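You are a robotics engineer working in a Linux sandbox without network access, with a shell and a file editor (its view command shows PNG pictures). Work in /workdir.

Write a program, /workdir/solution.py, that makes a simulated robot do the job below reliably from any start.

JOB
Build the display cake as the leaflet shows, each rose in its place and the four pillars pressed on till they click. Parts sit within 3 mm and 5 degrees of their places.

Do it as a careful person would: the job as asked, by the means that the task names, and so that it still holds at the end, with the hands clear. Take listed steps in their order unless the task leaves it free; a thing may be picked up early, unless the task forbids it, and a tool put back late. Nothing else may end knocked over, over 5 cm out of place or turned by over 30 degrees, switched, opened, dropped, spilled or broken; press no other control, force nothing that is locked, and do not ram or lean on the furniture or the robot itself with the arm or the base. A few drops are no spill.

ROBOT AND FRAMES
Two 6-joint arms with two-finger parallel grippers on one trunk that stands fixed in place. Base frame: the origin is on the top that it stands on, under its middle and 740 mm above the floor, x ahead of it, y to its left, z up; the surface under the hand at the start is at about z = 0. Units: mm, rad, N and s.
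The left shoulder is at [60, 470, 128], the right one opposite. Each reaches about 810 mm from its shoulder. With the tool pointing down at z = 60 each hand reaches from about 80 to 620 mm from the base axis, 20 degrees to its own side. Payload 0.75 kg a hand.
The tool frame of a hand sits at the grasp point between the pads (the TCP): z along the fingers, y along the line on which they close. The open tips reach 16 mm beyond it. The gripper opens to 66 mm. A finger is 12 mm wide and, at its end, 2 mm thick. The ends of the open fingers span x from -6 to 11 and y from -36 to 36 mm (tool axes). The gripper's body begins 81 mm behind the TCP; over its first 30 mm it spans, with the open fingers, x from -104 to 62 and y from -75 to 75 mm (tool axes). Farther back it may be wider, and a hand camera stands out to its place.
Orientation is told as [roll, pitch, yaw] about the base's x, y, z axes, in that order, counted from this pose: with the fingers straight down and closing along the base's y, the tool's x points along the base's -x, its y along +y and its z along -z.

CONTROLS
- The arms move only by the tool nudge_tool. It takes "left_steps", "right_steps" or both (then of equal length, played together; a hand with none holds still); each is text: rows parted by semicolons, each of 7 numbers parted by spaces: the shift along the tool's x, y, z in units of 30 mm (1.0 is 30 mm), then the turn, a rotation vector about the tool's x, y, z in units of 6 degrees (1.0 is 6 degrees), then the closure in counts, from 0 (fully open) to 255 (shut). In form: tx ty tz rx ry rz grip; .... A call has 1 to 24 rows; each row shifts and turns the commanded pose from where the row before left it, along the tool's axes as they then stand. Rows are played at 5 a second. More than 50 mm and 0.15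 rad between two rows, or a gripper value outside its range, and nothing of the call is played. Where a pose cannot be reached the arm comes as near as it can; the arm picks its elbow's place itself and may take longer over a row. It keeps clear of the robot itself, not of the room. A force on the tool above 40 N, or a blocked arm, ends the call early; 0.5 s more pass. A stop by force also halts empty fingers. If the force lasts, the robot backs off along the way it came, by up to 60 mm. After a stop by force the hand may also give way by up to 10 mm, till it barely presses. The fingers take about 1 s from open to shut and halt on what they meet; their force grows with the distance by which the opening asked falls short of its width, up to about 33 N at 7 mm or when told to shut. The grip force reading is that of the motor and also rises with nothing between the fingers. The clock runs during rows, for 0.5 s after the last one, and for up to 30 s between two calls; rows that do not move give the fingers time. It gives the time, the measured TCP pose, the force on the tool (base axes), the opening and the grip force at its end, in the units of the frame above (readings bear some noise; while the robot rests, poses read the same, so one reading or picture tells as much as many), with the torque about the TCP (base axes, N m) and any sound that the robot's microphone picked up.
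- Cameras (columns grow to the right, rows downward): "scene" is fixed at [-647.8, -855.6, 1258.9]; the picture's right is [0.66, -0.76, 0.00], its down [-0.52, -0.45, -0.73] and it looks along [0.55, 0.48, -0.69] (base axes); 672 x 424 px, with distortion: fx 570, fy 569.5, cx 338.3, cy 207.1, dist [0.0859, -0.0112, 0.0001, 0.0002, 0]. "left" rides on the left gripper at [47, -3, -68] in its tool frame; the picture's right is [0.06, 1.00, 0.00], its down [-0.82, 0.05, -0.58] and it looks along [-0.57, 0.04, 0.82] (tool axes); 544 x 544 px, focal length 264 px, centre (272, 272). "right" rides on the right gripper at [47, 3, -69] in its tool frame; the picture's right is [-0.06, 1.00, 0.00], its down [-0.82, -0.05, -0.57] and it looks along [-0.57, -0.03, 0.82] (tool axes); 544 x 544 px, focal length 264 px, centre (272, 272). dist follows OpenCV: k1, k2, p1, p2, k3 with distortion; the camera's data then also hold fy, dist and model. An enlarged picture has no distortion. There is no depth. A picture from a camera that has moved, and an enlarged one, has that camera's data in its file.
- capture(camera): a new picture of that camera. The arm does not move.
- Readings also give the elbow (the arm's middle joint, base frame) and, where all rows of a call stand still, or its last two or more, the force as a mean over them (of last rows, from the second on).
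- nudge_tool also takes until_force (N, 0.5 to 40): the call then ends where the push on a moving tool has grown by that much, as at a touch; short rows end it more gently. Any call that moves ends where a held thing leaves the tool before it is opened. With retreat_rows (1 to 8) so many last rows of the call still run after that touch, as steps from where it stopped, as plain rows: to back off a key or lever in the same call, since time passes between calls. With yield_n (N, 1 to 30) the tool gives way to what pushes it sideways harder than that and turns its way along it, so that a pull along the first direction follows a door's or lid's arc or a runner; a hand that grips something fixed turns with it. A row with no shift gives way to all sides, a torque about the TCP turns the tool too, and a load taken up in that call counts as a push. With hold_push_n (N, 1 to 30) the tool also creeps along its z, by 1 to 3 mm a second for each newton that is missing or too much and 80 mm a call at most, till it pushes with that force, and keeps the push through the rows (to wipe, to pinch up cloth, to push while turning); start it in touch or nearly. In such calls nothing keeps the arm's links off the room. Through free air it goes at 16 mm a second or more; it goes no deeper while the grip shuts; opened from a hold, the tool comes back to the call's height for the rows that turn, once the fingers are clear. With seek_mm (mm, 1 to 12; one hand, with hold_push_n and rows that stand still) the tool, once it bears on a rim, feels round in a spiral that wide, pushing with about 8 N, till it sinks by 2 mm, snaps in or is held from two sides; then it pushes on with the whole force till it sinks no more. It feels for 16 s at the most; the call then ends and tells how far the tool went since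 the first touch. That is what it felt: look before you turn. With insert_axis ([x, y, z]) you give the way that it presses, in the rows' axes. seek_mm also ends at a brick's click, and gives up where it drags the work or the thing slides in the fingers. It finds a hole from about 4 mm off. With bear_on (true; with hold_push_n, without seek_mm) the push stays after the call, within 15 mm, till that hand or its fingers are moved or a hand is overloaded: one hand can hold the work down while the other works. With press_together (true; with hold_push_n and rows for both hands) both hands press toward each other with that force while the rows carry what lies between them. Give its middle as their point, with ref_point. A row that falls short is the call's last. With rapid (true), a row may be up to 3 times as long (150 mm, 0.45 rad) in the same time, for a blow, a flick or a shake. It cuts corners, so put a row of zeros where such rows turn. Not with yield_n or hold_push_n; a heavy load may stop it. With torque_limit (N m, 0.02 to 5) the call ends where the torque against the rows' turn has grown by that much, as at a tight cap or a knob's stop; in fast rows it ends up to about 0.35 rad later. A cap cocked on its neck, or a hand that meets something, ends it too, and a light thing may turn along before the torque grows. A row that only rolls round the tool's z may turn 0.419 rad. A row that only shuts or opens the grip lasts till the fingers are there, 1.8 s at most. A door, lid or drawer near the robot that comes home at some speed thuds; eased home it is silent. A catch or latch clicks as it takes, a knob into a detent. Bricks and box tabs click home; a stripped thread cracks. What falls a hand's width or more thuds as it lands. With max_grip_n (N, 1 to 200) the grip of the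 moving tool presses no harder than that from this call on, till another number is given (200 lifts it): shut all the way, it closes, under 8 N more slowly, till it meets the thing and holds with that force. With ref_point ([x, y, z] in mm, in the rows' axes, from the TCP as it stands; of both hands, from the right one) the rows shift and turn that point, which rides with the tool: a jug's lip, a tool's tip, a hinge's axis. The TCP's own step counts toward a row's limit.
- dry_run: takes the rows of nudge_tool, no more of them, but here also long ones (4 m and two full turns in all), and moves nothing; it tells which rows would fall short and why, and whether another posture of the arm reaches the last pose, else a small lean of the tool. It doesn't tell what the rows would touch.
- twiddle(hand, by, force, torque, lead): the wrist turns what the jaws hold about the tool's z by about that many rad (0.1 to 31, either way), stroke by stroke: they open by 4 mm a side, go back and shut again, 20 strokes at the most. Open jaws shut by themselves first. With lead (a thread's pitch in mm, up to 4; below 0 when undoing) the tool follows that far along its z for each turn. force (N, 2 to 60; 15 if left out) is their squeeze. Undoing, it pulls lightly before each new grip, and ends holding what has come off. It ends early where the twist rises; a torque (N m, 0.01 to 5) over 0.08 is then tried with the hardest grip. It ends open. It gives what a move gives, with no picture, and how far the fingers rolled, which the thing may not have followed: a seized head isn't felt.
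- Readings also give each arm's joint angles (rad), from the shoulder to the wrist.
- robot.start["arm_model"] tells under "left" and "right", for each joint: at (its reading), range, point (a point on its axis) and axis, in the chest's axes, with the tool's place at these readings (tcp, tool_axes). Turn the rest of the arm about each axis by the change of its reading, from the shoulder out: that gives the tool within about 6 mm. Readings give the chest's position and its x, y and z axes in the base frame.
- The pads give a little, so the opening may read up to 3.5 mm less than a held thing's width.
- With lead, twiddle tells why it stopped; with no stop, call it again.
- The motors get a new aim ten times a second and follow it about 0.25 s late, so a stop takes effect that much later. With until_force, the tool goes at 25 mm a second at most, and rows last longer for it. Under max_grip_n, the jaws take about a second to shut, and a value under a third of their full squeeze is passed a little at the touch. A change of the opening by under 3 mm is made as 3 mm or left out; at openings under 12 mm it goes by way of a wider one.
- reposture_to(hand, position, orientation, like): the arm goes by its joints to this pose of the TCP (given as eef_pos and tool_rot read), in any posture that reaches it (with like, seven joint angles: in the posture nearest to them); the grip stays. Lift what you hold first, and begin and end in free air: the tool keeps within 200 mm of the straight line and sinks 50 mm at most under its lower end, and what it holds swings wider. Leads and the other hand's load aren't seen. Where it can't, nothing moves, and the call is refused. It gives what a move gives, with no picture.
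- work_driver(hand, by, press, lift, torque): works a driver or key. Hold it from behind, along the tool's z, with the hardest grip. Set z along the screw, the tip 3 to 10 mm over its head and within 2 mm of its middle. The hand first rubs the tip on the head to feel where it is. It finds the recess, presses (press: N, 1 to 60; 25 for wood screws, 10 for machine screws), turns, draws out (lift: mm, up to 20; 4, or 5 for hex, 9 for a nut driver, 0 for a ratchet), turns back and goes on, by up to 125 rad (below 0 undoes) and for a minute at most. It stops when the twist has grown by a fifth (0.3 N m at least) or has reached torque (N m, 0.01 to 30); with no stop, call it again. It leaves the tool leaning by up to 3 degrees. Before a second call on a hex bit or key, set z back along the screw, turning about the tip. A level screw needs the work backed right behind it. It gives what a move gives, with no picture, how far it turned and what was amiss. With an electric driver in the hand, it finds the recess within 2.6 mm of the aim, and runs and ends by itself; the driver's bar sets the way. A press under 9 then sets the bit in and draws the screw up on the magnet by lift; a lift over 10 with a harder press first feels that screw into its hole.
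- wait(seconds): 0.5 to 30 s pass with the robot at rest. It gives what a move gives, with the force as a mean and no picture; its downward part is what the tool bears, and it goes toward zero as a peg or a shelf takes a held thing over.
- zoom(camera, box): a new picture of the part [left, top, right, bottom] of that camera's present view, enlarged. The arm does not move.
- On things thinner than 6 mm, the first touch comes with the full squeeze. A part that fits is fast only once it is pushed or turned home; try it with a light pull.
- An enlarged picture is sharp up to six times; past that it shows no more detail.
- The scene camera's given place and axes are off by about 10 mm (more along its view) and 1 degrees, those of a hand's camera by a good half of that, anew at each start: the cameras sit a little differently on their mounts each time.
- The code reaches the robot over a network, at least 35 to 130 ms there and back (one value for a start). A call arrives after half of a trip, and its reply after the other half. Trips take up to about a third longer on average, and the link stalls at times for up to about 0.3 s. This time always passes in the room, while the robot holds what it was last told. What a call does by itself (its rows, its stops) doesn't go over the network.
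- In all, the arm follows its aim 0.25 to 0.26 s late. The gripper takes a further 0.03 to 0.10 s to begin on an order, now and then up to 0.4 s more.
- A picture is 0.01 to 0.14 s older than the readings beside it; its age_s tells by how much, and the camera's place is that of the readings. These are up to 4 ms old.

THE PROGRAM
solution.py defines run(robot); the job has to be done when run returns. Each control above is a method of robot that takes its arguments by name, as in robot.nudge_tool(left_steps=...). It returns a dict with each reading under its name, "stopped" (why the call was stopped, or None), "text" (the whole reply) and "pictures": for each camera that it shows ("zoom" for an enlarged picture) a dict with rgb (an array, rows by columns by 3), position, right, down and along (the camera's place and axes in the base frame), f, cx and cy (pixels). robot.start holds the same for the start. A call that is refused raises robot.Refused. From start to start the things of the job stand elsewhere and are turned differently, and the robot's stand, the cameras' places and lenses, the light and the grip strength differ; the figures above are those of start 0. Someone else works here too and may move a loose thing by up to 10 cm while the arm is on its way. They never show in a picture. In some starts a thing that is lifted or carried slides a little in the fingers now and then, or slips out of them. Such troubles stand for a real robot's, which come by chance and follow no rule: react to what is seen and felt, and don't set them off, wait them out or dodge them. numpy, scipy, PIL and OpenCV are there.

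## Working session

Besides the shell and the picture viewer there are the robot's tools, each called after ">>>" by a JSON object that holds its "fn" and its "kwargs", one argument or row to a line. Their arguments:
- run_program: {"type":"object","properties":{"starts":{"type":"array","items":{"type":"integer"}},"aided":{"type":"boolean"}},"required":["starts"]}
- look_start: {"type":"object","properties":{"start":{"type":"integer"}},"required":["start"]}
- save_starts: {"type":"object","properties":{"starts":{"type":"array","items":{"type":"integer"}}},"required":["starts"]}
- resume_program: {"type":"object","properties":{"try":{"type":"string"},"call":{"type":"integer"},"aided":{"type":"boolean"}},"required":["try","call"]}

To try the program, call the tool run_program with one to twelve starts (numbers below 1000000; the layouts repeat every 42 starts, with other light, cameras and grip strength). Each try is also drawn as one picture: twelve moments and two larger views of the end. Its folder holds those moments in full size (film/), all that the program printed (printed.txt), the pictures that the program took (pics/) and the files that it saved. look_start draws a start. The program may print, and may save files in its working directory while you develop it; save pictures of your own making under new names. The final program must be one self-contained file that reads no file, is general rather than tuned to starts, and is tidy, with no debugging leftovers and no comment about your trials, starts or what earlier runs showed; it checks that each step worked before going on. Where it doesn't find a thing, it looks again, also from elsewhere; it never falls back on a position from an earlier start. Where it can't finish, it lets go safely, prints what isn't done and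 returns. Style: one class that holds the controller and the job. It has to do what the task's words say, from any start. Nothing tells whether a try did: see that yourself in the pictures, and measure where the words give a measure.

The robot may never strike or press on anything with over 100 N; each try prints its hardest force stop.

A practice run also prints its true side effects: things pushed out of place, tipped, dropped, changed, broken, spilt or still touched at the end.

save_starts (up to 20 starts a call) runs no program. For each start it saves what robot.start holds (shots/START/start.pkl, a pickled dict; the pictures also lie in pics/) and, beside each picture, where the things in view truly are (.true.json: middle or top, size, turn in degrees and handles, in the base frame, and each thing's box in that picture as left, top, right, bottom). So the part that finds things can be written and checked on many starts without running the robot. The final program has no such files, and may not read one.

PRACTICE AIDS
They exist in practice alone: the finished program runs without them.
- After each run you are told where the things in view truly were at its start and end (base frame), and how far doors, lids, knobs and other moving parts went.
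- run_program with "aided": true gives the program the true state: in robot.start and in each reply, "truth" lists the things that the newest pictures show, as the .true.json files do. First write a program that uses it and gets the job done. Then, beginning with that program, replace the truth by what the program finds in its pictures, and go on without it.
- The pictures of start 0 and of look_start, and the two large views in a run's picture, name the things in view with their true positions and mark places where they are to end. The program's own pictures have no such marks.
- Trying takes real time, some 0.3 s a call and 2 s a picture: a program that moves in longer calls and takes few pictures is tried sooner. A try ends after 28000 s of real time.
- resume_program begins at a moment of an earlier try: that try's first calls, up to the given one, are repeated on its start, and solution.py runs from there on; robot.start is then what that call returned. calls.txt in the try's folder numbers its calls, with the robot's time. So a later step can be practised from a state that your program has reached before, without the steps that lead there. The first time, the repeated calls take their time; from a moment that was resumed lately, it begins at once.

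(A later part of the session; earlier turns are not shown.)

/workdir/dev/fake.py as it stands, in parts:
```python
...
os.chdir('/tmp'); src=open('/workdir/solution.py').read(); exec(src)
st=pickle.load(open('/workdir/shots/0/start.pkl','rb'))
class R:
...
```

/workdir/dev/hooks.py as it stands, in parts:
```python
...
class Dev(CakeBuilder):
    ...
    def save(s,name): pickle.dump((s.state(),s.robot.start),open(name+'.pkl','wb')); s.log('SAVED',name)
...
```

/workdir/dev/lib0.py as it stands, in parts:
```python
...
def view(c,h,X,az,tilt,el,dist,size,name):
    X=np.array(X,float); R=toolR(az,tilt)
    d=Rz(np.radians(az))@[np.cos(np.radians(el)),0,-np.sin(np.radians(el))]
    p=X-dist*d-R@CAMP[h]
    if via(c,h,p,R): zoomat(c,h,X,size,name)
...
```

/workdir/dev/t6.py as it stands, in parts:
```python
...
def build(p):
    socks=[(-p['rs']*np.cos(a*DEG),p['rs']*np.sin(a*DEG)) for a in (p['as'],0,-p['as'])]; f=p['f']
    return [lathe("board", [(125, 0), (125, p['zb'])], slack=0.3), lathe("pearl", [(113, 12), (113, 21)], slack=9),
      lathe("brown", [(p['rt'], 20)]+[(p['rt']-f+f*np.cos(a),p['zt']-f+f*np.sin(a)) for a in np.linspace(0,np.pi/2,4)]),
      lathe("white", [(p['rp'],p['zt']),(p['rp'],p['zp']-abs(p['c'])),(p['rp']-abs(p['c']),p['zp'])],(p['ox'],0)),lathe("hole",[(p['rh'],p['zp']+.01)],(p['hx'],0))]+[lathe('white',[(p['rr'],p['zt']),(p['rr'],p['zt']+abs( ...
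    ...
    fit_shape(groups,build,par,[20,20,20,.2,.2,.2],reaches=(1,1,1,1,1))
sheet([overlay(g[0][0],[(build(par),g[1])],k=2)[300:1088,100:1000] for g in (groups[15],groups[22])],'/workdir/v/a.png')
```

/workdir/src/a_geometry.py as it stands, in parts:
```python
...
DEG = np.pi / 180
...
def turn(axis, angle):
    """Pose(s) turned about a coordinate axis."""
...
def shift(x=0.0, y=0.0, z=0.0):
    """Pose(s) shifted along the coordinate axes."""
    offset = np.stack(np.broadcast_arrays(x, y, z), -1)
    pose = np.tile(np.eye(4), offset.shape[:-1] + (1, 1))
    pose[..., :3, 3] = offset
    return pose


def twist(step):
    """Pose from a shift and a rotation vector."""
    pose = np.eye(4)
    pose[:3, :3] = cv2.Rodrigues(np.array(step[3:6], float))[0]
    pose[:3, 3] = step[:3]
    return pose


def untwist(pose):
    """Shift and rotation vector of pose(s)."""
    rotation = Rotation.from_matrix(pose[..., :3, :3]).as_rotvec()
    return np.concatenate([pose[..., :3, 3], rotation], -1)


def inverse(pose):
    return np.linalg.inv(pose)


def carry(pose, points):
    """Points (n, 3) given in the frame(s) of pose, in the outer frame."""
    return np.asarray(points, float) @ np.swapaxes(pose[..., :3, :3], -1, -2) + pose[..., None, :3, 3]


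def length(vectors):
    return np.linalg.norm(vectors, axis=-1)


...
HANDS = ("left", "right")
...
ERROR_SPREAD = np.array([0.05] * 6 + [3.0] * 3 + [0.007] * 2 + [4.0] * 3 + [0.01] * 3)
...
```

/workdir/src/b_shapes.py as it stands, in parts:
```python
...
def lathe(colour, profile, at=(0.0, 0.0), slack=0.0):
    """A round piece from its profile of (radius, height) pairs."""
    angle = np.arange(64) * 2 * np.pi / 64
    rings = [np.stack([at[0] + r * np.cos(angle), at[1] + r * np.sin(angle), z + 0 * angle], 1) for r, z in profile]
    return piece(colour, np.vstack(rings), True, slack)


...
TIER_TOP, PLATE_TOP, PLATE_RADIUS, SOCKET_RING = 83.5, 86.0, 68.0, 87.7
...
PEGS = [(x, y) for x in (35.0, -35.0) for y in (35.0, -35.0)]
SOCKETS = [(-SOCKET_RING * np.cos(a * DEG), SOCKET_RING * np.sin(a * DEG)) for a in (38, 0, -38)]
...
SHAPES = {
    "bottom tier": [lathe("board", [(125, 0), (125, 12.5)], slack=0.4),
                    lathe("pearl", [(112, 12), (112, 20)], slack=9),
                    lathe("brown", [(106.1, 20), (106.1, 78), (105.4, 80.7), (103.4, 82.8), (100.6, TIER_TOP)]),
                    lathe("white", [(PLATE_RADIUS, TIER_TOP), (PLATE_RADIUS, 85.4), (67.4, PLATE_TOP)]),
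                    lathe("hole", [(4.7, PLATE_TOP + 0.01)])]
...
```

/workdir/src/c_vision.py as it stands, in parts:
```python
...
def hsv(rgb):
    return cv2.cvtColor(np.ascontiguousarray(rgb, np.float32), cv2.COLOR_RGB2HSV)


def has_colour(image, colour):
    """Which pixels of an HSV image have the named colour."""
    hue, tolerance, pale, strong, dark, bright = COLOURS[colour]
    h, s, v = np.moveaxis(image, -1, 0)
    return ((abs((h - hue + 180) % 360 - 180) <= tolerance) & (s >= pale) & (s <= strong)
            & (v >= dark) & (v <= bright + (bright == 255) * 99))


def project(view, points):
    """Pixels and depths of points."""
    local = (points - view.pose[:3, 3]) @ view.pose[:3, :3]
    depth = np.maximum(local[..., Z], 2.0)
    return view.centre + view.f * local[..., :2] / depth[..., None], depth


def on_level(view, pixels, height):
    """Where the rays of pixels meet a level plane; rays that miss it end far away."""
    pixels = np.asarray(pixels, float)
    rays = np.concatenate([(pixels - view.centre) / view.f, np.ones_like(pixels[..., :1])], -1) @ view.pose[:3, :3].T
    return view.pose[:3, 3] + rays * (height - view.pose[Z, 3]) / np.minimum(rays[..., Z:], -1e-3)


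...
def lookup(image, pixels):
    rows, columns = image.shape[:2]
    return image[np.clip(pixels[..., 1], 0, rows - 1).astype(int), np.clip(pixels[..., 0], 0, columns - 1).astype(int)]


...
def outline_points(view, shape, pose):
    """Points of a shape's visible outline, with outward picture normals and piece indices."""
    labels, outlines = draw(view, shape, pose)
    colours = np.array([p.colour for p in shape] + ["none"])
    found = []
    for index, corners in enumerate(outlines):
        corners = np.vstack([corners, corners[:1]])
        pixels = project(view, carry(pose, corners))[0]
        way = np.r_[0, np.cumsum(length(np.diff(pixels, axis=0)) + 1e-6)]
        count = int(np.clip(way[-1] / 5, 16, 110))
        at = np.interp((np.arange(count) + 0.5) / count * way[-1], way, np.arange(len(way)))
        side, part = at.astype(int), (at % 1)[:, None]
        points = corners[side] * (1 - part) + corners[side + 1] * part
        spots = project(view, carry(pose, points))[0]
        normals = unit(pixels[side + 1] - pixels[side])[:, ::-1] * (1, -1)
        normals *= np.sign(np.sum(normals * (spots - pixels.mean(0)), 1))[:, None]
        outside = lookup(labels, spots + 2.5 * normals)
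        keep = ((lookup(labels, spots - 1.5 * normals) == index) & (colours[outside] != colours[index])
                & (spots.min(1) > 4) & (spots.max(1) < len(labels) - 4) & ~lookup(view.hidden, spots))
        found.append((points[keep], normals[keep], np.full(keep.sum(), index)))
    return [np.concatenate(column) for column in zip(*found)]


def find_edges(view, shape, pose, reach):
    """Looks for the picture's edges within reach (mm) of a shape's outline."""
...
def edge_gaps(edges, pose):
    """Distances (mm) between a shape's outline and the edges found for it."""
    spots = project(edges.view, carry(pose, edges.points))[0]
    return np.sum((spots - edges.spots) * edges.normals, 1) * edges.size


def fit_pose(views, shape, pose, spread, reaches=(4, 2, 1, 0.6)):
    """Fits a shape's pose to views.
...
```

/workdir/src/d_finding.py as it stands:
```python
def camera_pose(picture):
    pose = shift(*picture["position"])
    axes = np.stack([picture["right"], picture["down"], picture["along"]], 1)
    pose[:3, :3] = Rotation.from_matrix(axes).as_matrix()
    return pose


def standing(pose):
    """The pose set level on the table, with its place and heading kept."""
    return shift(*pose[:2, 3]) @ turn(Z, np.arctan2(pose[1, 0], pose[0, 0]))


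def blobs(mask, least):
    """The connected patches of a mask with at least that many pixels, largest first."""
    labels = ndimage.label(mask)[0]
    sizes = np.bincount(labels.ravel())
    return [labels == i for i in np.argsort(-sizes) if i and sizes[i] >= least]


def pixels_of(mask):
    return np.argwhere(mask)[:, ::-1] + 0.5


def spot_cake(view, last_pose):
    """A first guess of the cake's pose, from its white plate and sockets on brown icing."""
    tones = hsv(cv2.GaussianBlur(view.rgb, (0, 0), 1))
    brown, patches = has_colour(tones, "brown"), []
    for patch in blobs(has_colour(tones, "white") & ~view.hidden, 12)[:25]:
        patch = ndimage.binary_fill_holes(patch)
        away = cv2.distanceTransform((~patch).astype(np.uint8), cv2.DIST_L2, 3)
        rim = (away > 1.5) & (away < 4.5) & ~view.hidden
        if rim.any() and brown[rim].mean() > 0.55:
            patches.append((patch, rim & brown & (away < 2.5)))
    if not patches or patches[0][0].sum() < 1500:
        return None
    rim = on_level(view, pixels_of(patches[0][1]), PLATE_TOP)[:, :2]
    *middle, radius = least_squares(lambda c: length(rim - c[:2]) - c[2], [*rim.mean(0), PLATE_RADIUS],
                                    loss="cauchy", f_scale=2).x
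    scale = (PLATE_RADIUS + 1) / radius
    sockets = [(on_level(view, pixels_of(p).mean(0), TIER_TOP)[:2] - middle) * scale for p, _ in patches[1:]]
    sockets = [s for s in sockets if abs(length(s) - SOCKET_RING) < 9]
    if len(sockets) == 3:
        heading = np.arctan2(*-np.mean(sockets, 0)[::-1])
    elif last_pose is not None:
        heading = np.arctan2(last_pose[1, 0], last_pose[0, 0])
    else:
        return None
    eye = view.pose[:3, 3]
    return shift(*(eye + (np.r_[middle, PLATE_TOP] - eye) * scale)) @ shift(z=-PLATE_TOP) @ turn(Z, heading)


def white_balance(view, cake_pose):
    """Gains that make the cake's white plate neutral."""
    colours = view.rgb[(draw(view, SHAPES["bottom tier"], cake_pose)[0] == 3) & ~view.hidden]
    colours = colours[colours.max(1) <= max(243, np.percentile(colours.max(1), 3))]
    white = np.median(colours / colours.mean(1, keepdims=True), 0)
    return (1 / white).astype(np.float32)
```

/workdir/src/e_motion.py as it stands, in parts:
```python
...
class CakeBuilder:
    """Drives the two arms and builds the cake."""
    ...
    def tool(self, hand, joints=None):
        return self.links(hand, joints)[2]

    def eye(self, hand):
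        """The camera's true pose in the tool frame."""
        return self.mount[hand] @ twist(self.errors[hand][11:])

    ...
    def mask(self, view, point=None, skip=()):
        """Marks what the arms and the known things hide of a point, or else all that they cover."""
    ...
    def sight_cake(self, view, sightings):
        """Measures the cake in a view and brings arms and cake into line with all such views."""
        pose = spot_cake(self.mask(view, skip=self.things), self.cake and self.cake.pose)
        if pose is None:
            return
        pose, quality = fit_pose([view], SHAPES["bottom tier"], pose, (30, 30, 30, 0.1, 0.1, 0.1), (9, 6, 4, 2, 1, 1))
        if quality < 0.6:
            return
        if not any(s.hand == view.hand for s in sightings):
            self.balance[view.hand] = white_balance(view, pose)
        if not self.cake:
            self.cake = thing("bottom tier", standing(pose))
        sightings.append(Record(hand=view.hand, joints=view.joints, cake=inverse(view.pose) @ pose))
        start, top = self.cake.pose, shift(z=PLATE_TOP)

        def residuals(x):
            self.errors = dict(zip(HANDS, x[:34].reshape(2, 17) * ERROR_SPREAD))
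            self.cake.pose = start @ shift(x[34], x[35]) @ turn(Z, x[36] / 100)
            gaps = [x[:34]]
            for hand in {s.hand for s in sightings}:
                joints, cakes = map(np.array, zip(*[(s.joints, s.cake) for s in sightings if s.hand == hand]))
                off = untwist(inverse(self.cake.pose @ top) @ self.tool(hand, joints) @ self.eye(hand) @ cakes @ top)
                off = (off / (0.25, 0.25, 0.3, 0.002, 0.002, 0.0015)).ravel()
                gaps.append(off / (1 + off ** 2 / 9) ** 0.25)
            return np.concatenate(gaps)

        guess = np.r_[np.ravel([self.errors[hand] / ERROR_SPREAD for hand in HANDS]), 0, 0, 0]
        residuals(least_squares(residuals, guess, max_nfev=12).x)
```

```bash
cd /workdir/runs; for k in 0 5 13; do cut -c1-230 012_start$k/log.txt; done; du -sh 012_start0; df -h /workdir | tail -1
```

```text
[75 132 v22] True
[75 132 v22] left 11 rms [0.25 0.4  0.3  4.87 4.6  7.99] off [-0.89  0.67 -0.52  0.26  1.56 -0.96] base [-0.05  1.16 -1.03] [-0.75  0.19] cam [ 1.69 -2.34 -8.39] [-0.34  0.05  0.05] wb [1. 1. 1.]
[75 132 v22] right 11 rms [  0.26   0.4    0.49   4.04   3.81 200.33] off [-1.63  0.53  0.21  5.12 -1.31 -0.12] base [ 0.05 -1.16  1.88] [ 0.5 -0.4] cam [ 0.   -3.41 -3.82] [ 0.8  -0.55 -0.39] wb [0.96 1.   1.05]
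[75 132 v22] cake [303.93   3.63   0.     0.     0.     0.01]
[75 132 v22] SAVED cal
[83 142 v22] left settle [5.84 1.23 2.6  3.11 1.02 0.71 0.51 0.51] trim [ -0.83  -9.53   1.05  24.1   -2.07 -18.7 ]
[90 148 v22]   down lat [0.97 1.03 0.38 0.3  0.09 0.78 0.33] z [ 0.59  1.7   0.46  1.57 -0.25  0.24 -0.15]
[98 155 v22] left settle [3.31 1.97 1.64 0.95 0.31 0.81 0.91 0.63] trim [-1.03  0.75 -5.12 10.45 -7.25 -8.67]
[105 161 v22]   down lat [0.67 0.79 0.59 0.62 0.53 0.63 1.24] z [ 0.65 -0.06  0.56  1.46 -1.06 -0.78  1.51]
[113 169 v22] left settle [4.49 3.32 0.2  0.87 1.54 0.62 1.02 0.42] trim [ -4.41  -0.58  -6.02  38.87  -6.51 -37.03]
[120 175 v22]   down lat [1.6  0.85 0.43 0.15 0.62 0.9  0.71] z [ 1.61  0.68  0.57 -1.44 -2.21  1.98  1.44]
[129 189 v22] right settle [6.92 2.13 1.04 1.64 1.02 2.11 0.87 2.55] trim [-2.42 -2.86 -4.79  5.96  5.05 -8.83]
[136 195 v22]   down lat [1.31 0.89 0.69 0.54 0.16 0.77 0.99] z [ 0.59  0.64  0.97  0.16 -0.09 -0.28 -0.15]
[144 202 v22] right settle [2.52 2.01 2.43 2.25 1.96 1.43 1.97 1.82] trim [-2.99 -7.66 -2.01  6.45  3.18 -4.32]
[151 208 v22]   down lat [1.01 1.79 0.2  0.71 1.   0.64 1.16] z [ 1.84  1.07  0.04  2.1  -0.34  0.95 -1.03]
[159 217 v22] right settle [4.07 2.11 0.91 1.41 0.45 1.29 1.34 1.36] trim [ -0.36  -5.8    2.47   6.74  -4.68 -10.35]
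[166 223 v22]   down lat [0.65 0.41 0.31 0.07 1.27 0.67 1.38] z [ 1.1   1.13  0.4   0.26 -0.24 -0.28 -0.52]
[167 227 v22] real time 135.0758216381073 cpu 8.985429131
[19 29 v5] cake not seen left
[32 56 v9] travel off left [ -0.8   -1.28 -14.28]
[58 109 v17] cake not seen right
[77 149 v22] True
[77 149 v22] left 10 rms [ 0.34  0.54  0.69  4.09  4.14 10.48] off [ 0.49  0.02 -0.25 -3.5  -0.74  1.44] base [-0.07 -1.8  -0.25] [-0.16  0.53] cam [-1.47  1.47  1.8 ] [-0.53  0.08  0.02] wb [0.96 1.   1.05]
[77 149 v22] right 10 rms [0.29 0.41 0.46 5.93 5.62 3.86] off [-0.61 -0.08  0.2   1.51 -2.35 -0.06] base [0.07 1.8  2.29] [-0.11 -0.04] cam [ 8.62 -4.74  4.21] [-0.54  0.62  0.25] wb [0.96 0.99 1.06]
[77 149 v22] cake [343.55 -62.91   0.     0.     0.    -1.31]
[77 149 v22] SAVED cal
[85 159 v22] left settle [5.97 3.91 0.76 1.67 2.03 0.65 0.66 0.37] trim [ 4.2  -3.82 -2.28 -1.54 -4.08  5.32]
[92 165 v22]   down lat [0.55 0.27 1.13 0.73 1.26 0.32 0.92] z [ 0.45  2.34 -0.45  0.    0.07 -0.71  0.76]
[100 172 v22] left settle [5.54 2.61 1.   2.2  1.21 1.05 0.87 0.69] trim [ 0.38 -5.79 -8.41 -0.8   2.63  3.72]
[107 178 v22]   down lat [0.49 0.54 1.35 0.85 0.32 0.1  0.28] z [1.06 2.11 1.44 1.28 0.97 0.28 1.08]
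[115 185 v22] left settle [2.31 3.19 6.54 5.13 1.14 0.61 1.6  1.96] trim [  3.35 -12.87  -1.48 -14.51  -7.22  17.8 ]
[122 191 v22]   down lat [1.73 1.55 0.52 0.16 0.57 0.2  0.61] z [ 4.18  3.37  2.1   0.01  1.21  0.21 -0.4 ]
[131 204 v22] right settle [6.81 0.63 1.38 1.99 3.09 0.91 1.3  0.4 ] trim [ -3.17 -10.57   1.46   9.72  -3.76  -6.18]
[138 210 v22]   down lat [0.72 0.29 0.64 0.16 0.25 0.35 0.56] z [ 3.78  1.15  1.03  0.26  0.15 -0.26 -0.37]
[146 217 v22] right settle [4.4  3.48 0.83 0.87 0.76 0.93 1.22 0.74] trim [-3.26 -2.61 -1.36 13.77 -6.95 -9.79]
[153 223 v22]   down lat [1.41 0.88 0.86 0.87 0.64 0.6  0.76] z [ 0.81  1.02 -0.32 -0.76  1.68  0.26  0.8 ]
[161 231 v22] right settle [4.26 2.06 0.47 1.02 1.11 1.22 0.9  0.69] trim [ 1.79  0.01 -3.38 -2.34 -4.42  0.38]
[168 237 v22]   down lat [1.41 2.05 0.83 2.15 0.97 0.36 1.75] z [ 2.5   0.66  0.69 -0.58 -0.5  -1.18  1.46]
[169 241 v22] real time 140.39574432373047 cpu 9.17129464
[38 73 v10] travel off left [  1.2   -3.07 -14.95]
[47 90 v13] cake not seen right
[50 93 v14] cake not seen right
[73 139 v21] cake not seen right
[77 149 v22] True
[77 149 v22] left 11 rms [0.36 0.75 0.37 6.27 7.92 8.35] off [-1.26  0.27  0.44  2.9  -1.43 -1.18] base [0.02 0.4  0.85] [-0.58 -0.2 ] cam [-2.98  5.72 -5.83] [-0.24 -0.    0.12] wb [0.98 1.   1.01]
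[77 149 v22] right 8 rms [0.21 0.28 0.51 5.61 4.27 3.35] off [-1.    0.06 -0.25  2.03 -0.85  0.3 ] base [-0.02 -0.4   2.32] [-0.1   0.04] cam [  2.95   1.02 -11.48] [0.21 0.32 0.18] wb [0.92 0.99 1.1 ]
[77 149 v22] cake [321.96 -63.03   0.     0.     0.     4.57]
[77 149 v22] SAVED cal
[85 158 v22] left settle [4.96 2.02 1.69 1.09 1.85 1.68 0.49 0.83] trim [-0.72 -4.5   5.63 -2.42 -9.31  4.57]
[92 164 v22]   down lat [0.99 0.05 0.23 0.49 0.07 0.42 0.4 ] z [-0.48 -0.68  1.82 -1.49 -0.48 -0.08  0.34]
[100 171 v22] left settle [6.29 3.5  2.38 1.32 0.33 1.22 1.45 1.02] trim [ -2.51 -12.27   3.89   1.9   -4.9    0.96]
[107 177 v22]   down lat [0.83 0.67 0.37 0.45 0.65 0.6  0.37] z [ 1.2   2.54  0.68  0.99 -0.36  0.74 -0.52]
[115 185 v22] left settle [2.6  1.14 0.59 1.25 1.56 0.83 0.63 0.48] trim [ -0.87 -12.83   8.05  -1.32  -9.85  -0.08]
[122 191 v22]   down lat [0.43 0.54 1.28 0.77 0.76 0.32 0.25] z [ 0.18  1.81  2.22  0.38 -1.08  1.4  -1.27]
[131 204 v22] right settle [4.93 0.34 0.77 1.13 0.62 1.37 0.57 0.65] trim [-0.22 -4.5  -1.09 -0.45  2.81  6.26]
[138 210 v22]   down lat [0.81 0.71 0.27 0.47 0.52 0.32 1.02] z [ 0.26 -0.87  0.93  0.32  0.9   0.38 -0.34]
[146 217 v22] right settle [2.64 1.23 0.62 0.9  0.69 0.86 1.15 0.89] trim [-0.54 -2.39 -4.53  9.5  -1.6  -3.69]
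[153 223 v22]   down lat [0.87 1.   1.   1.46 0.38 0.49 0.18] z [ 1.26 -0.34 -0.26 -0.44  0.94  0.34  1.04]
[161 231 v22] right settle [5.08 3.17 0.95 0.73 0.47 1.41 0.19 0.94] trim [  0.05  -5.62  -2.   -11.51  -1.97  16.98]
[168 237 v22]   down lat [0.38 0.6  0.5  1.74 0.44 0.38 0.95] z [ 2.12 -0.15  0.51 -0.59 -1.11  1.66 -0.15]
[169 241 v22] real time 138.75507378578186 cpu 8.521834368
36M	012_start0
/dev/vda        252G  1.8G   80G   3% /
```

```bash
cd /workdir/dev; cat > off.py <<'E'
import sys,pickle,glob,json,time
exec(''.join(open(f).read() for f in sorted(glob.glob('/workdir/src/[a-h]_*.py'))))
np.set_printoptions(precision=2,suppress=True,linewidth=200)
from PIL import Image
def mkview(P):
    return Record(pose=camera_pose(P),f=P['f'],centre=np.array([P['cx'],P['cy']]),rgb=P['rgb'].astype(np.float32),hidden=np.zeros(P['rgb'].shape[:2],bool))
def mkctl(state):
    c=CakeBuilder.__new__(CakeBuilder); vars(c).update(state); c.robot=Record(start=pickle.load(open('/workdir/shots/0/start.pkl','rb'))); return c
def loadview(run,i):
    d=pickle.load(open('/workdir/runs/%s/views/%03d.pkl'%(run,i),'rb')); c=mkctl(d.pop('state')); v=Record(**d)
    v.rgb=v.rgb*v.balance; v.hidden=np.zeros(v.rgb.shape[:2],bool); return c,v
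def overlay(view,items,reach=1,k=1,flip=True,text=''):
    im=cv2.resize(np.clip(view.rgb,0,255).astype(np.uint8),None,fx=k,fy=k,interpolation=cv2.INTER_AREA if k<1 else cv2.INTER_CUBIC)
    hid=cv2.resize(view.hidden.astype(np.uint8),None,fx=k,fy=k)>0
    im[hid&~ndimage.binary_erosion(hid)]=(80,80,255)
    for shape,pose in items:
        e=find_edges(view,shape,pose,reach); u=project(view,carry(pose,e.points))[0]; g=edge_gaps(e,pose)
        for p,f,gg,n in zip(u,e.found,g,0.2*reach+0.3*e.size+e.slack):
            cv2.circle(im,tuple(int(v) for v in (p*k-.5)*16),14,(0,255,0) if f and abs(gg)<2*n else (255,0,255) if f else (255,255,0),-1,cv2.LINE_AA,4)
    im=np.ascontiguousarray(im[::-1,::-1] if flip else im); cv2.putText(im,str(text),(3,14),0,.45,(255,255,0),1); return im
def sheet(ims,out='/workdir/v/a.png',cols=3):
    h=max(i.shape[0] for i in ims); w=max(i.shape[1] for i in ims); W=np.zeros((h*((len(ims)+cols-1)//cols),w*min(cols,len(ims)),3),np.uint8)
    for i,im in enumerate(ims): W[i//cols*h:i//cols*h+im.shape[0],i%cols*w:i%cols*w+im.shape[1]]=im
    Image.fromarray(W).save(out)
def sup_gaps(e,shape,pose):
    g=np.zeros(len(e.points))
    for i in set(e.pieces):
        m=e.pieces==i; u=project(e.view,carry(pose,shape[i].points))[0]
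        g[m]=((e.normals[m]@u.T).max(1)-np.sum(e.spots[m]*e.normals[m],1))*e.size[m]
    return g
def fit_shape(groups,build,par,spread,reaches=(2,1.5,1,1,.6,.6),fixed=(),sig=3,verbose=True):
    """groups: list of [views,pose]; optimises par (dict) and poses"""
    keys=[k for k in par if k not in fixed]; p0=dict(par); spread=np.array(spread,float); org=[g[1] for g in groups]; st=[np.zeros(6) for g in groups]
    def P(i,x):
        m=shift(*org[i][:3,3]); return m@twist(x*spread)@inverse(m)@org[i]
    for reach in reaches:
        sh=build(par); shs=[build({**par,k:par[k]+1e-2}) for k in keys]
        H=np.eye(len(keys))/sig**2; g=np.array([par[k]-p0[k] for k in keys])/sig**2; back=[]; meds=[]
        for i,(views,_) in enumerate(groups):
            E=[find_edges(v,sh,P(i,st[i]),reach) for v in views]; N=[.2*reach+.3*e.size+e.slack for e in E]
            res=lambda s,x:np.concatenate([(sup_gaps(e,s,P(i,x))/n)[e.found] for e,n in zip(E,N)])
            r=res(sh,st[i])
            J=np.stack([(res(sh,st[i]+d)-r)/1e-4 for d in np.eye(6)*1e-4]+[(res(s,st[i])-r)/1e-2 for s in shs],1)
            w=1/(1+r**2); A=J.T@(J*w[:,None]); b=J.T@(w*r); A[:6,:6]+=np.eye(6); b[:6]+=st[i]
            Ai=np.linalg.inv(A[:6,:6]); H+=A[6:,6:]-A[6:,:6]@Ai@A[:6,6:]; g+=b[6:]-A[6:,:6]@Ai@b[:6]; back.append((Ai,A[:6,6:],b[:6]))
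            meds.append(np.median(abs(np.concatenate([(sup_gaps(e,sh,P(i,st[i]))/e.size)[e.found] for e in E]))))
        dx=-np.linalg.solve(H,g)
        for k,v in zip(keys,dx): par[k]+=v
        for i,(Ai,B,b) in enumerate(back):
            st[i]=st[i]-Ai@(b+B@dx); groups[i][1]=P(i,st[i])
    if verbose: print(' '.join('%s=%.2f(%.2f)'%(k,par[k],s) for k,s in zip(keys,np.sqrt(np.diag(np.linalg.inv(H))))),'| med px %.2f'%np.median(meds))
    return par
E
cat > t7.py <<'E'
from off import *
ims=[]
for run,ids in (('012_start0',(3,6,14,17)),('012_start13',(2,5,12,13,20)),('012_start5',(4,16,8))):
  for i in ids:
    c,v=loadview(run,i); c.mask(v,skip=c.things); P0=spot_cake(v,c.cake.pose)
    if P0 is None: ims.append(overlay(v,[],k=.75,text='none')); continue
    P,q=fit_pose([v],SHAPES['bottom tier'],P0,(30,30,30,.1,.1,.1),(9,6,4,2,1,1)); print(run,i,untwist(inverse(P0)@P)*[1,1,1,57,57,57],q)
    ims.append(overlay(v,[(SHAPES['bottom tier'],P)],k=.75,text='%d %.2f'%(i,q)))
sheet(ims,cols=4)
E
python t7.py
```

```text
012_start0 3 [ 0.4  -0.18 -1.38  0.09  0.29  0.24] 0.7464788732394366
012_start0 6 [-0.81 -2.49 -2.32  0.31 -0.82  0.31] 0.6495726495726496
012_start0 14 [-0.25  0.43 -3.81 -0.19  0.18 -0.12] 0.8542274052478134
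012_start0 17 [ 2.01  0.56 -2.94 -0.13 -0.03  1.13] 0.7328990228013029
012_start13 2 [  1.09 -11.68  -7.05   0.9   -1.47   0.82] 0.6296296296296297
012_start13 5 [ 5.38 -3.61 -6.27 -0.45 -0.53  0.79] 0.7327823691460055
012_start13 12 [10.85 -4.94  7.65 -1.94 -4.1  -1.41] 0.184375
012_start13 20 [19.86 -0.38 18.52  0.38 -8.42 -0.66] 0.2553191489361702
012_start5 16 [-1.02  0.71 -6.45  0.06 -0.67 -4.84] 0.18907563025210083
012_start5 8 [ 2.76 -0.67 -4.28 -0.34 -0.01  0.44] 0.7513368983957219
```

View /workdir/v/a.png

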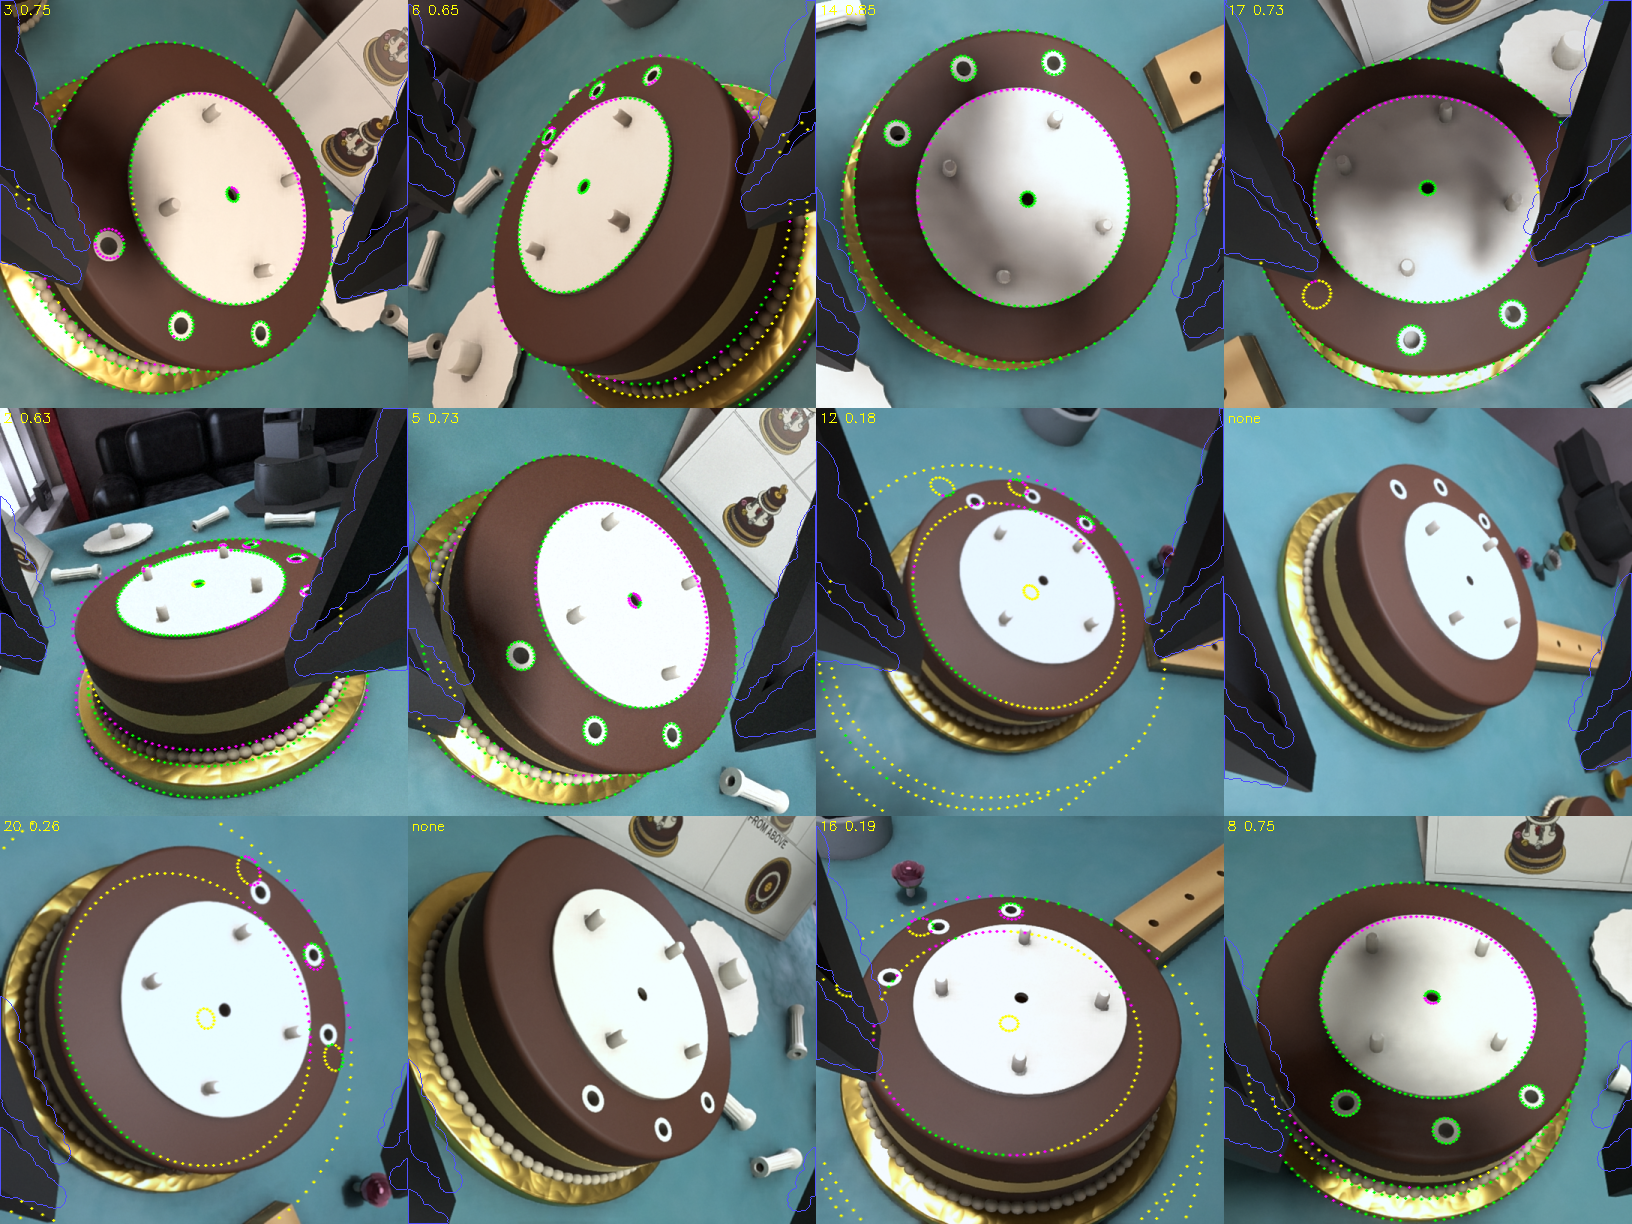

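```bash
cd /workdir/src; python - <<'E'
s=open('d_finding.py').read()
a=s.index('def spot_cake'); b=s.index('def white_balance')
s=s[:a]+'''def spot_cake(view, last_pose, brightness):
    """A first guess of the cake's pose, from its bright plate and sockets on the dark icing."""
    smooth = cv2.GaussianBlur(view.rgb, (0, 0), 1)
    icing, patches = smooth[..., 0] > 1.06 * smooth[..., 1], []
    for patch in blobs(has_colour(hsv(smooth), "white") & (smooth.min(2) > brightness) & ~view.hidden, 12)[:20]:
        patch = ndimage.binary_fill_holes(patch)
        away = cv2.distanceTransform((~patch).astype(np.uint8), cv2.DIST_L2, 3)
        rim = (away > 2.5) & (away < 5) & ~view.hidden
        if rim.any() and icing[rim].mean() > 0.55:
            patches.append((patch, (away > 0) & (away < 1.5) & ~view.hidden))
    if not patches or patches[0][0].sum() < 1500:
        return None
    rim = on_level(view, pixels_of(patches[0][1]), PLATE_TOP)[:, :2]
    *middle, radius = least_squares(lambda c: length(rim - c[:2]) - c[2], [*rim.mean(0), PLATE_RADIUS],
                                    loss="cauchy", f_scale=2).x
    scale = (PLATE_RADIUS + 0.5) / radius
    spots = [(on_level(view, pixels_of(p).mean(0), TIER_TOP)[:2] - middle) * scale for p, _ in patches[1:]]
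    if last_pose is None:
        headings, needed = np.arange(-180, 180) * DEG, 3
    else:
        headings, needed = heading(last_pose) + np.arange(-10, 11) * DEG, 2
    sockets = carry(turn(Z, headings), np.c_[SOCKETS, np.zeros(3)])[..., :2]
    misses = np.minimum(length(sockets[:, :, None] - np.array([(0, 0)] + spots)).min(2), 9)
    best = misses.sum(1).argmin()
    if np.sum(misses[best] < 9) < needed:
        return None
    eye = view.pose[:3, 3]
    return shift(*(eye + (np.r_[middle, PLATE_TOP] - eye) * scale)) @ shift(z=-PLATE_TOP) @ turn(Z, headings[best])


def measure_cake(view, last_pose):
    """The bare cake's pose as one view shows it, or None."""
    guesses = [spot_cake(view, last_pose, brightness) for brightness in (55, 100, 150, 200)]
    fits = [fit_pose([view], SHAPES["bottom tier"], guess, (30, 30, 30, 0.1, 0.1, 0.1), (9, 6, 4, 2, 1, 1))
            for guess in guesses if guess is not None]
    pose, quality = max(fits, key=lambda fit: fit[1], default=(None, 0))
    return pose if quality > 0.6 else None


'''+s[b:]
s=s.replace('''def standing(pose):''','''def heading(pose):
    return np.arctan2(pose[Y, X], pose[X, X])


def standing(pose):''').replace("turn(Z, np.arctan2(pose[1, 0], pose[0, 0]))","turn(Z, heading(pose))")
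open('d_finding.py','w').write(s)
s=open('e_motion.py').read()
a=s.index('        pose = spot_cake('); b=s.index('        if not any(s.hand == view.hand')
s=s[:a]+'''        pose = measure_cake(self.mask(view, skip=self.things), self.cake and self.cake.pose)
        if pose is None:
            return
'''+s[b:]
open('e_motion.py','w').write(s)
E
cd ../dev; cat > t7.py <<'E'
from off import *
groups=[]
for run in ('012_start0','012_start13','012_start5'):
  c=mkctl(pickle.load(open('/workdir/runs/%s/cal.pkl'%run,'rb'))[0])
  for i in range(22):
    _,v=loadview(run,i); v.rgb=v.rgb/v.balance*c.balance[v.hand]; _.mask(v,skip=_.things); P=measure_cake(v,c.cake.pose)
    if P is None: print(run,i,'none'); continue
    v.run=run; groups.append([[v],P])
def build(p):
    socks=[(-p['rs']*np.cos(a*DEG),p['rs']*np.sin(a*DEG)) for a in (p['as'],0,-p['as'])]; f=p['f']; zp=86; zt=zp-p['th']
    return [lathe("board", [(p['rb'], p['z0']), (p['rb'], p['zb'])], slack=0.3), lathe("pearl", [(113, 12), (113, 21)], slack=9),
      lathe("brown", [(106, 20)]+[(106-f+f*np.cos(a),zt-f+f*np.sin(a)) for a in np.linspace(0,np.pi/2,4)],(p['tx'],0)),
      lathe("white", [(p['rp'],zt),(p['rp'],zp-.8),(p['rp']-.8,zp)]),lathe("hole",[(p['rh'],zp+.01)])]+[lathe('white',[(p['rr'],zt),(p['rr'],zt+abs(p['zs']))],a) for a in socks]+[lathe("white", [(4, 86), (4, 96), (2.5, 98)], at,slack=2) for at in PEGS]
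par=dict(zb=12,z0=0,rb=125,f=5,th=3,rp=68,rh=4.7,rs=87.7,rr=7.4,zs=.5,tx=0); par['as']=38
for k in range(2): fit_shape(groups,build,par,[20,20,20,.2,.2,.2],reaches=(3,3,2,2,1.5,1,1,1))
pickle.dump((groups,par),open('/tmp/g.pkl','wb'))
sheet([overlay(groups[i][0][0],[(build(par),groups[i][1])],k=1.5) for i in (3,6)])
E
python t7.py
```

```text
zb=11.24(0.13) z0=-2.70(0.14) rb=124.92(0.03) f=6.36(0.06) th=3.32(0.03) rp=68.27(0.01) rh=4.47(0.02) rs=87.32(0.02) rr=7.68(0.01) zs=0.24(0.04) tx=-0.08(0.01) as=38.06(0.01) | med px 0.34
zb=11.20(0.13) z0=-2.58(0.13) rb=124.96(0.03) f=6.21(0.06) th=3.39(0.03) rp=68.28(0.01) rh=4.47(0.02) rs=87.35(0.02) rr=7.68(0.01) zs=0.21(0.04) tx=-0.08(0.01) as=38.06(0.01) | med px 0.34
```

View /workdir/v/a.png

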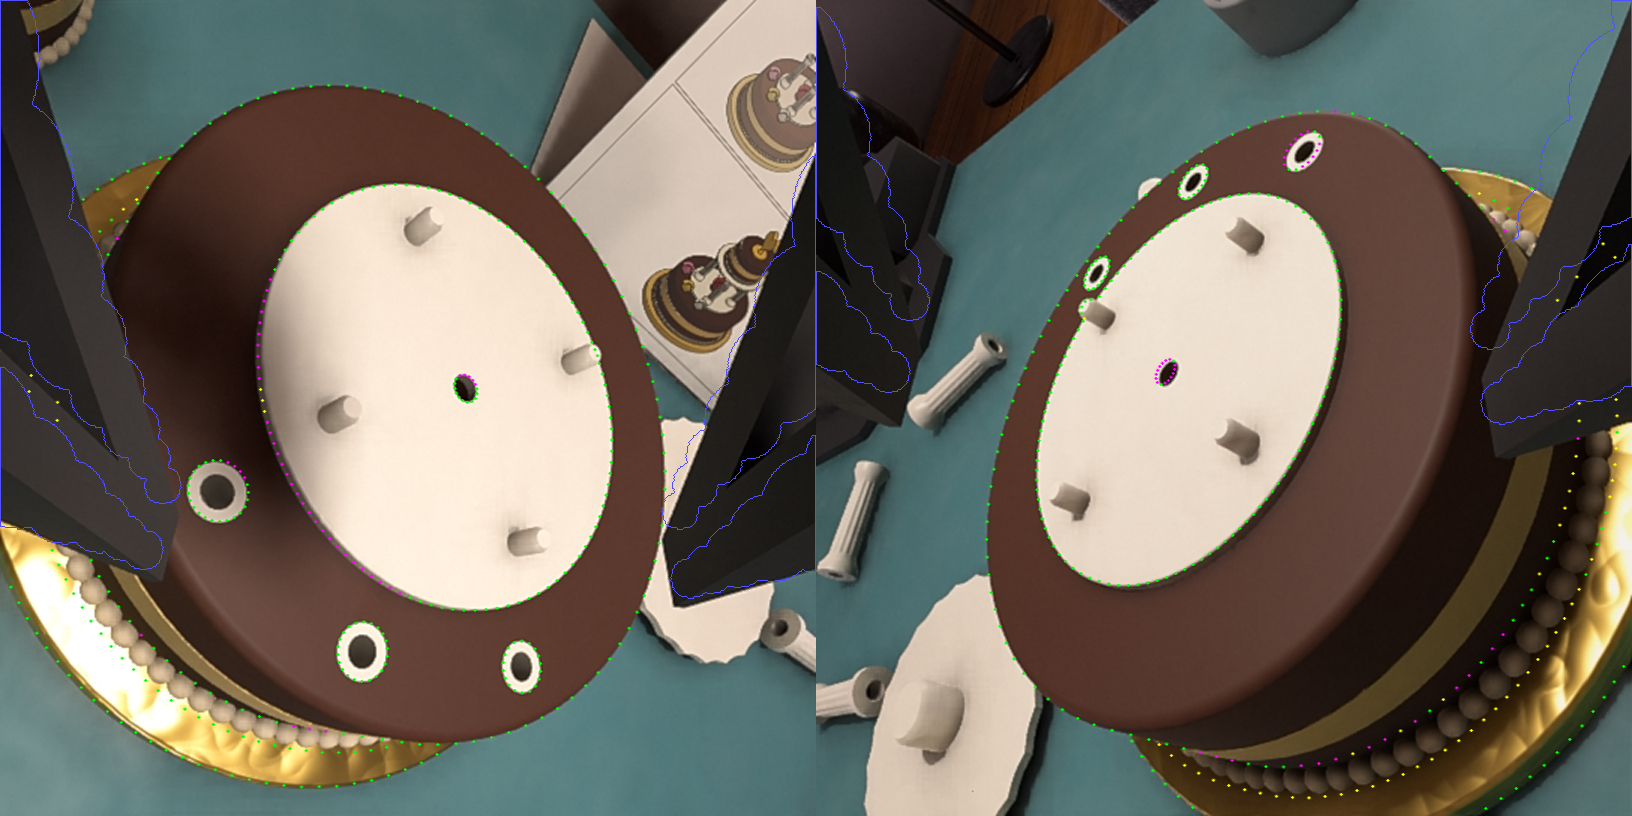

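```bash
cd /workdir/src; python - <<'E'
s=open('c_vision.py').read()
s=s.replace('''    colours = np.array([p.colour for p in shape] + ["none"])''','''    colours = np.array([p.colour for p in shape] + ["background"])''')
s=s.replace('''        keep = ((lookup(labels, spots - 1.5 * normals) == index) & (colours[outside] != colours[index])
''','''        keep = ((lookup(labels, spots - 1.5 * normals) == index) & (colours[index] != "none")
                & (colours[outside] != colours[index]) & (colours[outside] != "none")
''')
open('c_vision.py','w').write(s)
E
cd ../dev; cat > t8.py <<'E'
from off import *
groups,_=pickle.load(open('/tmp/g.pkl','rb'))
def build(p):
    socks=[(-p['rs']*np.cos(a*DEG),p['rs']*np.sin(a*DEG)) for a in (p['as'],0,-p['as'])]; f=p['f']; zp=86; zt=zp-p['th']
    return [lathe("board", [(p['rb'], p['zb'])], slack=0.4), lathe("none", [(115, 12), (115, 23)]),
      lathe("brown", [(106, 23)]+[(106-f+f*np.cos(a),zt-f+f*np.sin(a)) for a in np.linspace(0,np.pi/2,4)]),
      lathe("white", [(p['rp'],zp)]),lathe("hole",[(p['rh'],zp+.01)])]+[lathe('white',[(p['rr'],zt+abs(p['zs']))],a) for a in socks]+[lathe("white", [(4, 86), (4, 96), (2.5, 98)], at,slack=2) for at in PEGS]
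par=dict(zb=12,rb=125,f=5,th=4,rp=68,rh=4.5,rs=87.4,rr=7.6,zs=.5); par['as']=38
for k in range(2): fit_shape(groups,build,par,[20,20,20,.2,.2,.2],reaches=(3,3,2,2,1.5,1,1,1))
pickle.dump((groups,par),open('/tmp/g2.pkl','wb'))
top=shift(z=86)
for run in ('012_start0','012_start13','012_start5'):
    c=mkctl(pickle.load(open('/workdir/runs/%s/cal.pkl'%run,'rb'))[0])
    S=[Record(hand=g[0][0].hand,joints=g[0][0].joints,cake=inverse(g[0][0].pose)@g[1]) for g in groups if g[0][0].run==run]
    start=c.cake.pose
    def res(x,full=False):
        c.errors=dict(zip(HANDS,x[:34].reshape(2,17)*ERROR_SPREAD)); K=start@shift(x[34],x[35])@turn(Z,x[36]/100); out=[]
        for h in HANDS:
            j,k=map(np.array,zip(*[(s.joints,s.cake@top) for s in S if s.hand==h])); k[:,:3,3]*=1+x[37]/100
            out.append(untwist(inverse(K@top)@c.tool(h,j)@c.eye(h)@k))
        if full: return out,K
        return np.r_[x[:34],(np.vstack(out)/(.25,.25,.3,.002,.002,.0015)).ravel()]
    for sc in (1,0):
      x=least_squares(lambda x:res(x*np.r_[np.ones(37),sc]),np.zeros(38),loss='soft_l1',f_scale=2).x; out,K=res(x*np.r_[np.ones(37),sc],True); print(run,'scale %',x[37]*sc,K[:2,3],heading(K)/DEG)
      for h,r in zip(HANDS,out):
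        e=c.errors[h]; print('  ',h[0],'rms',np.sqrt((r**2).mean(0))*[1,1,1,1e3,1e3,1e3],'off',e[:6]/DEG,'base',e[6:9],e[9:11]/DEG,'cam',e[11:14],e[14:]/DEG)
E
python t8.py
```

```text
zb=10.42(0.08) rb=125.83(0.03) f=3.24(0.14) th=4.21(0.07) rp=68.55(0.02) rh=4.48(0.01) rs=87.75(0.02) rr=7.65(0.01) zs=0.94(0.07) as=38.02(0.01) | med px 0.13
zb=10.38(0.08) rb=125.85(0.03) f=3.19(0.14) th=4.24(0.07) rp=68.55(0.02) rh=4.48(0.01) rs=87.76(0.02) rr=7.65(0.01) zs=0.97(0.07) as=38.02(0.01) | med px 0.13
012_start0 scale % -0.8740662385672299 [300.51   3.42] 0.3567243157861662
   l rms [0.12 0.08 0.13 0.67 0.37 0.54] off [-0.5   0.24 -0.55  0.38  1.66 -0.51] base [-0.05  2.23  0.57] [-0.04  0.02] cam [ 1.34 -1.6  -6.14] [-0.18 -0.08 -0.06]
   r rms [0.18 0.16 0.2  1.18 0.99 1.31] off [-1.29  0.14  0.32  5.18 -1.26 -0.27] base [ 0.05 -2.23  1.57] [ 0.2  -0.33] cam [-0.26 -2.67 -2.13] [ 0.9 -0.6 -0.4]
012_start0 scale % -0.0 [300.81   3.51] 0.34126840246256307
   l rms [0.29 0.26 0.34 0.82 0.74 0.57] off [-0.51  0.49 -0.65  0.36  1.67 -0.55] base [-0.05  2.53  0.39] [-0.18 -0.04] cam [ 1.44 -1.75 -8.59] [-0.18 -0.09 -0.06]
   r rms [0.16 0.35 0.35 1.07 1.03 1.35] off [-1.32  0.34  0.2   5.2  -1.26 -0.28] base [ 0.05 -2.53  1.69] [ 0.25 -0.39] cam [-0.26 -2.94 -4.74] [ 0.91 -0.6  -0.4 ]
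012_start13 scale % -0.9262258690843862 [318.89 -62.87] 4.834373660836147
   l rms [0.1  0.19 0.21 1.16 0.58 0.79] off [-0.92  0.29  0.18  2.97 -1.29 -1.06] base [0.02 2.   2.49] [-0.13 -0.31] cam [-3.2   7.34 -4.68] [-0.03 -0.04  0.08]
   r rms [0.1  0.11 0.2  0.87 1.34 0.88] off [-0.56  0.15 -0.36  1.97 -0.76  0.47] base [-0.02 -2.    1.25] [-0.02  0.04] cam [  2.96   1.2  -10.01] [0.19 0.36 0.21]
012_start13 scale % 0.0 [318.88 -62.97] 4.830621019120246
   l rms [0.26 0.42 0.32 1.17 0.78 0.74] off [-0.91  0.42  0.17  2.96 -1.34 -1.05] base [0.02 2.5  3.2 ] [-0.2  -0.35] cam [-3.21  6.9  -6.74] [-0.02 -0.05  0.08]
   r rms [0.16 0.31 0.4  0.93 1.34 0.85] off [-0.57  0.25 -0.37  2.01 -0.8   0.45] base [-0.02 -2.5   1.55] [-0.02 -0.01] cam [  2.99   0.93 -12.67] [0.2  0.37 0.21]
012_start5 scale % -0.8782690689148507 [341.09 -62.46] -0.8436700965650941
   l rms [0.17 0.17 0.14 0.83 0.54 0.57] off [ 0.79 -0.02 -0.24 -3.49 -0.75  1.66] base [-0.07 -0.24  1.45] [0.23 0.08] cam [-0.32  2.96  3.83] [-0.24 -0.26 -0.26]
   r rms [0.17 0.19 0.1  1.7  1.33 2.34] off [-0.24  0.1   0.17  1.45 -2.4  -0.2 ] base [0.07 0.24 1.73] [ 0.05 -0.05] cam [ 8.08 -4.28  5.26] [-0.51  0.66  0.28]
012_start5 scale % 0.0 [341.34 -62.65] -0.8758514086469089
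   l rms [0.26 0.29 0.31 0.9  0.55 0.65] off [ 0.8   0.08 -0.23 -3.5  -0.79  1.64] base [-0.07 -0.14  1.73] [0.16 0.06] cam [-0.29  2.53  1.43] [-0.24 -0.25 -0.25]
   r rms [0.25 0.31 0.49 1.71 1.41 2.29] off [-0.27  0.19  0.16  1.44 -2.41 -0.19] base [0.07 0.14 1.89] [ 0.1  -0.09] cam [ 8.18 -4.56  2.99] [-0.51  0.66  0.28]
```

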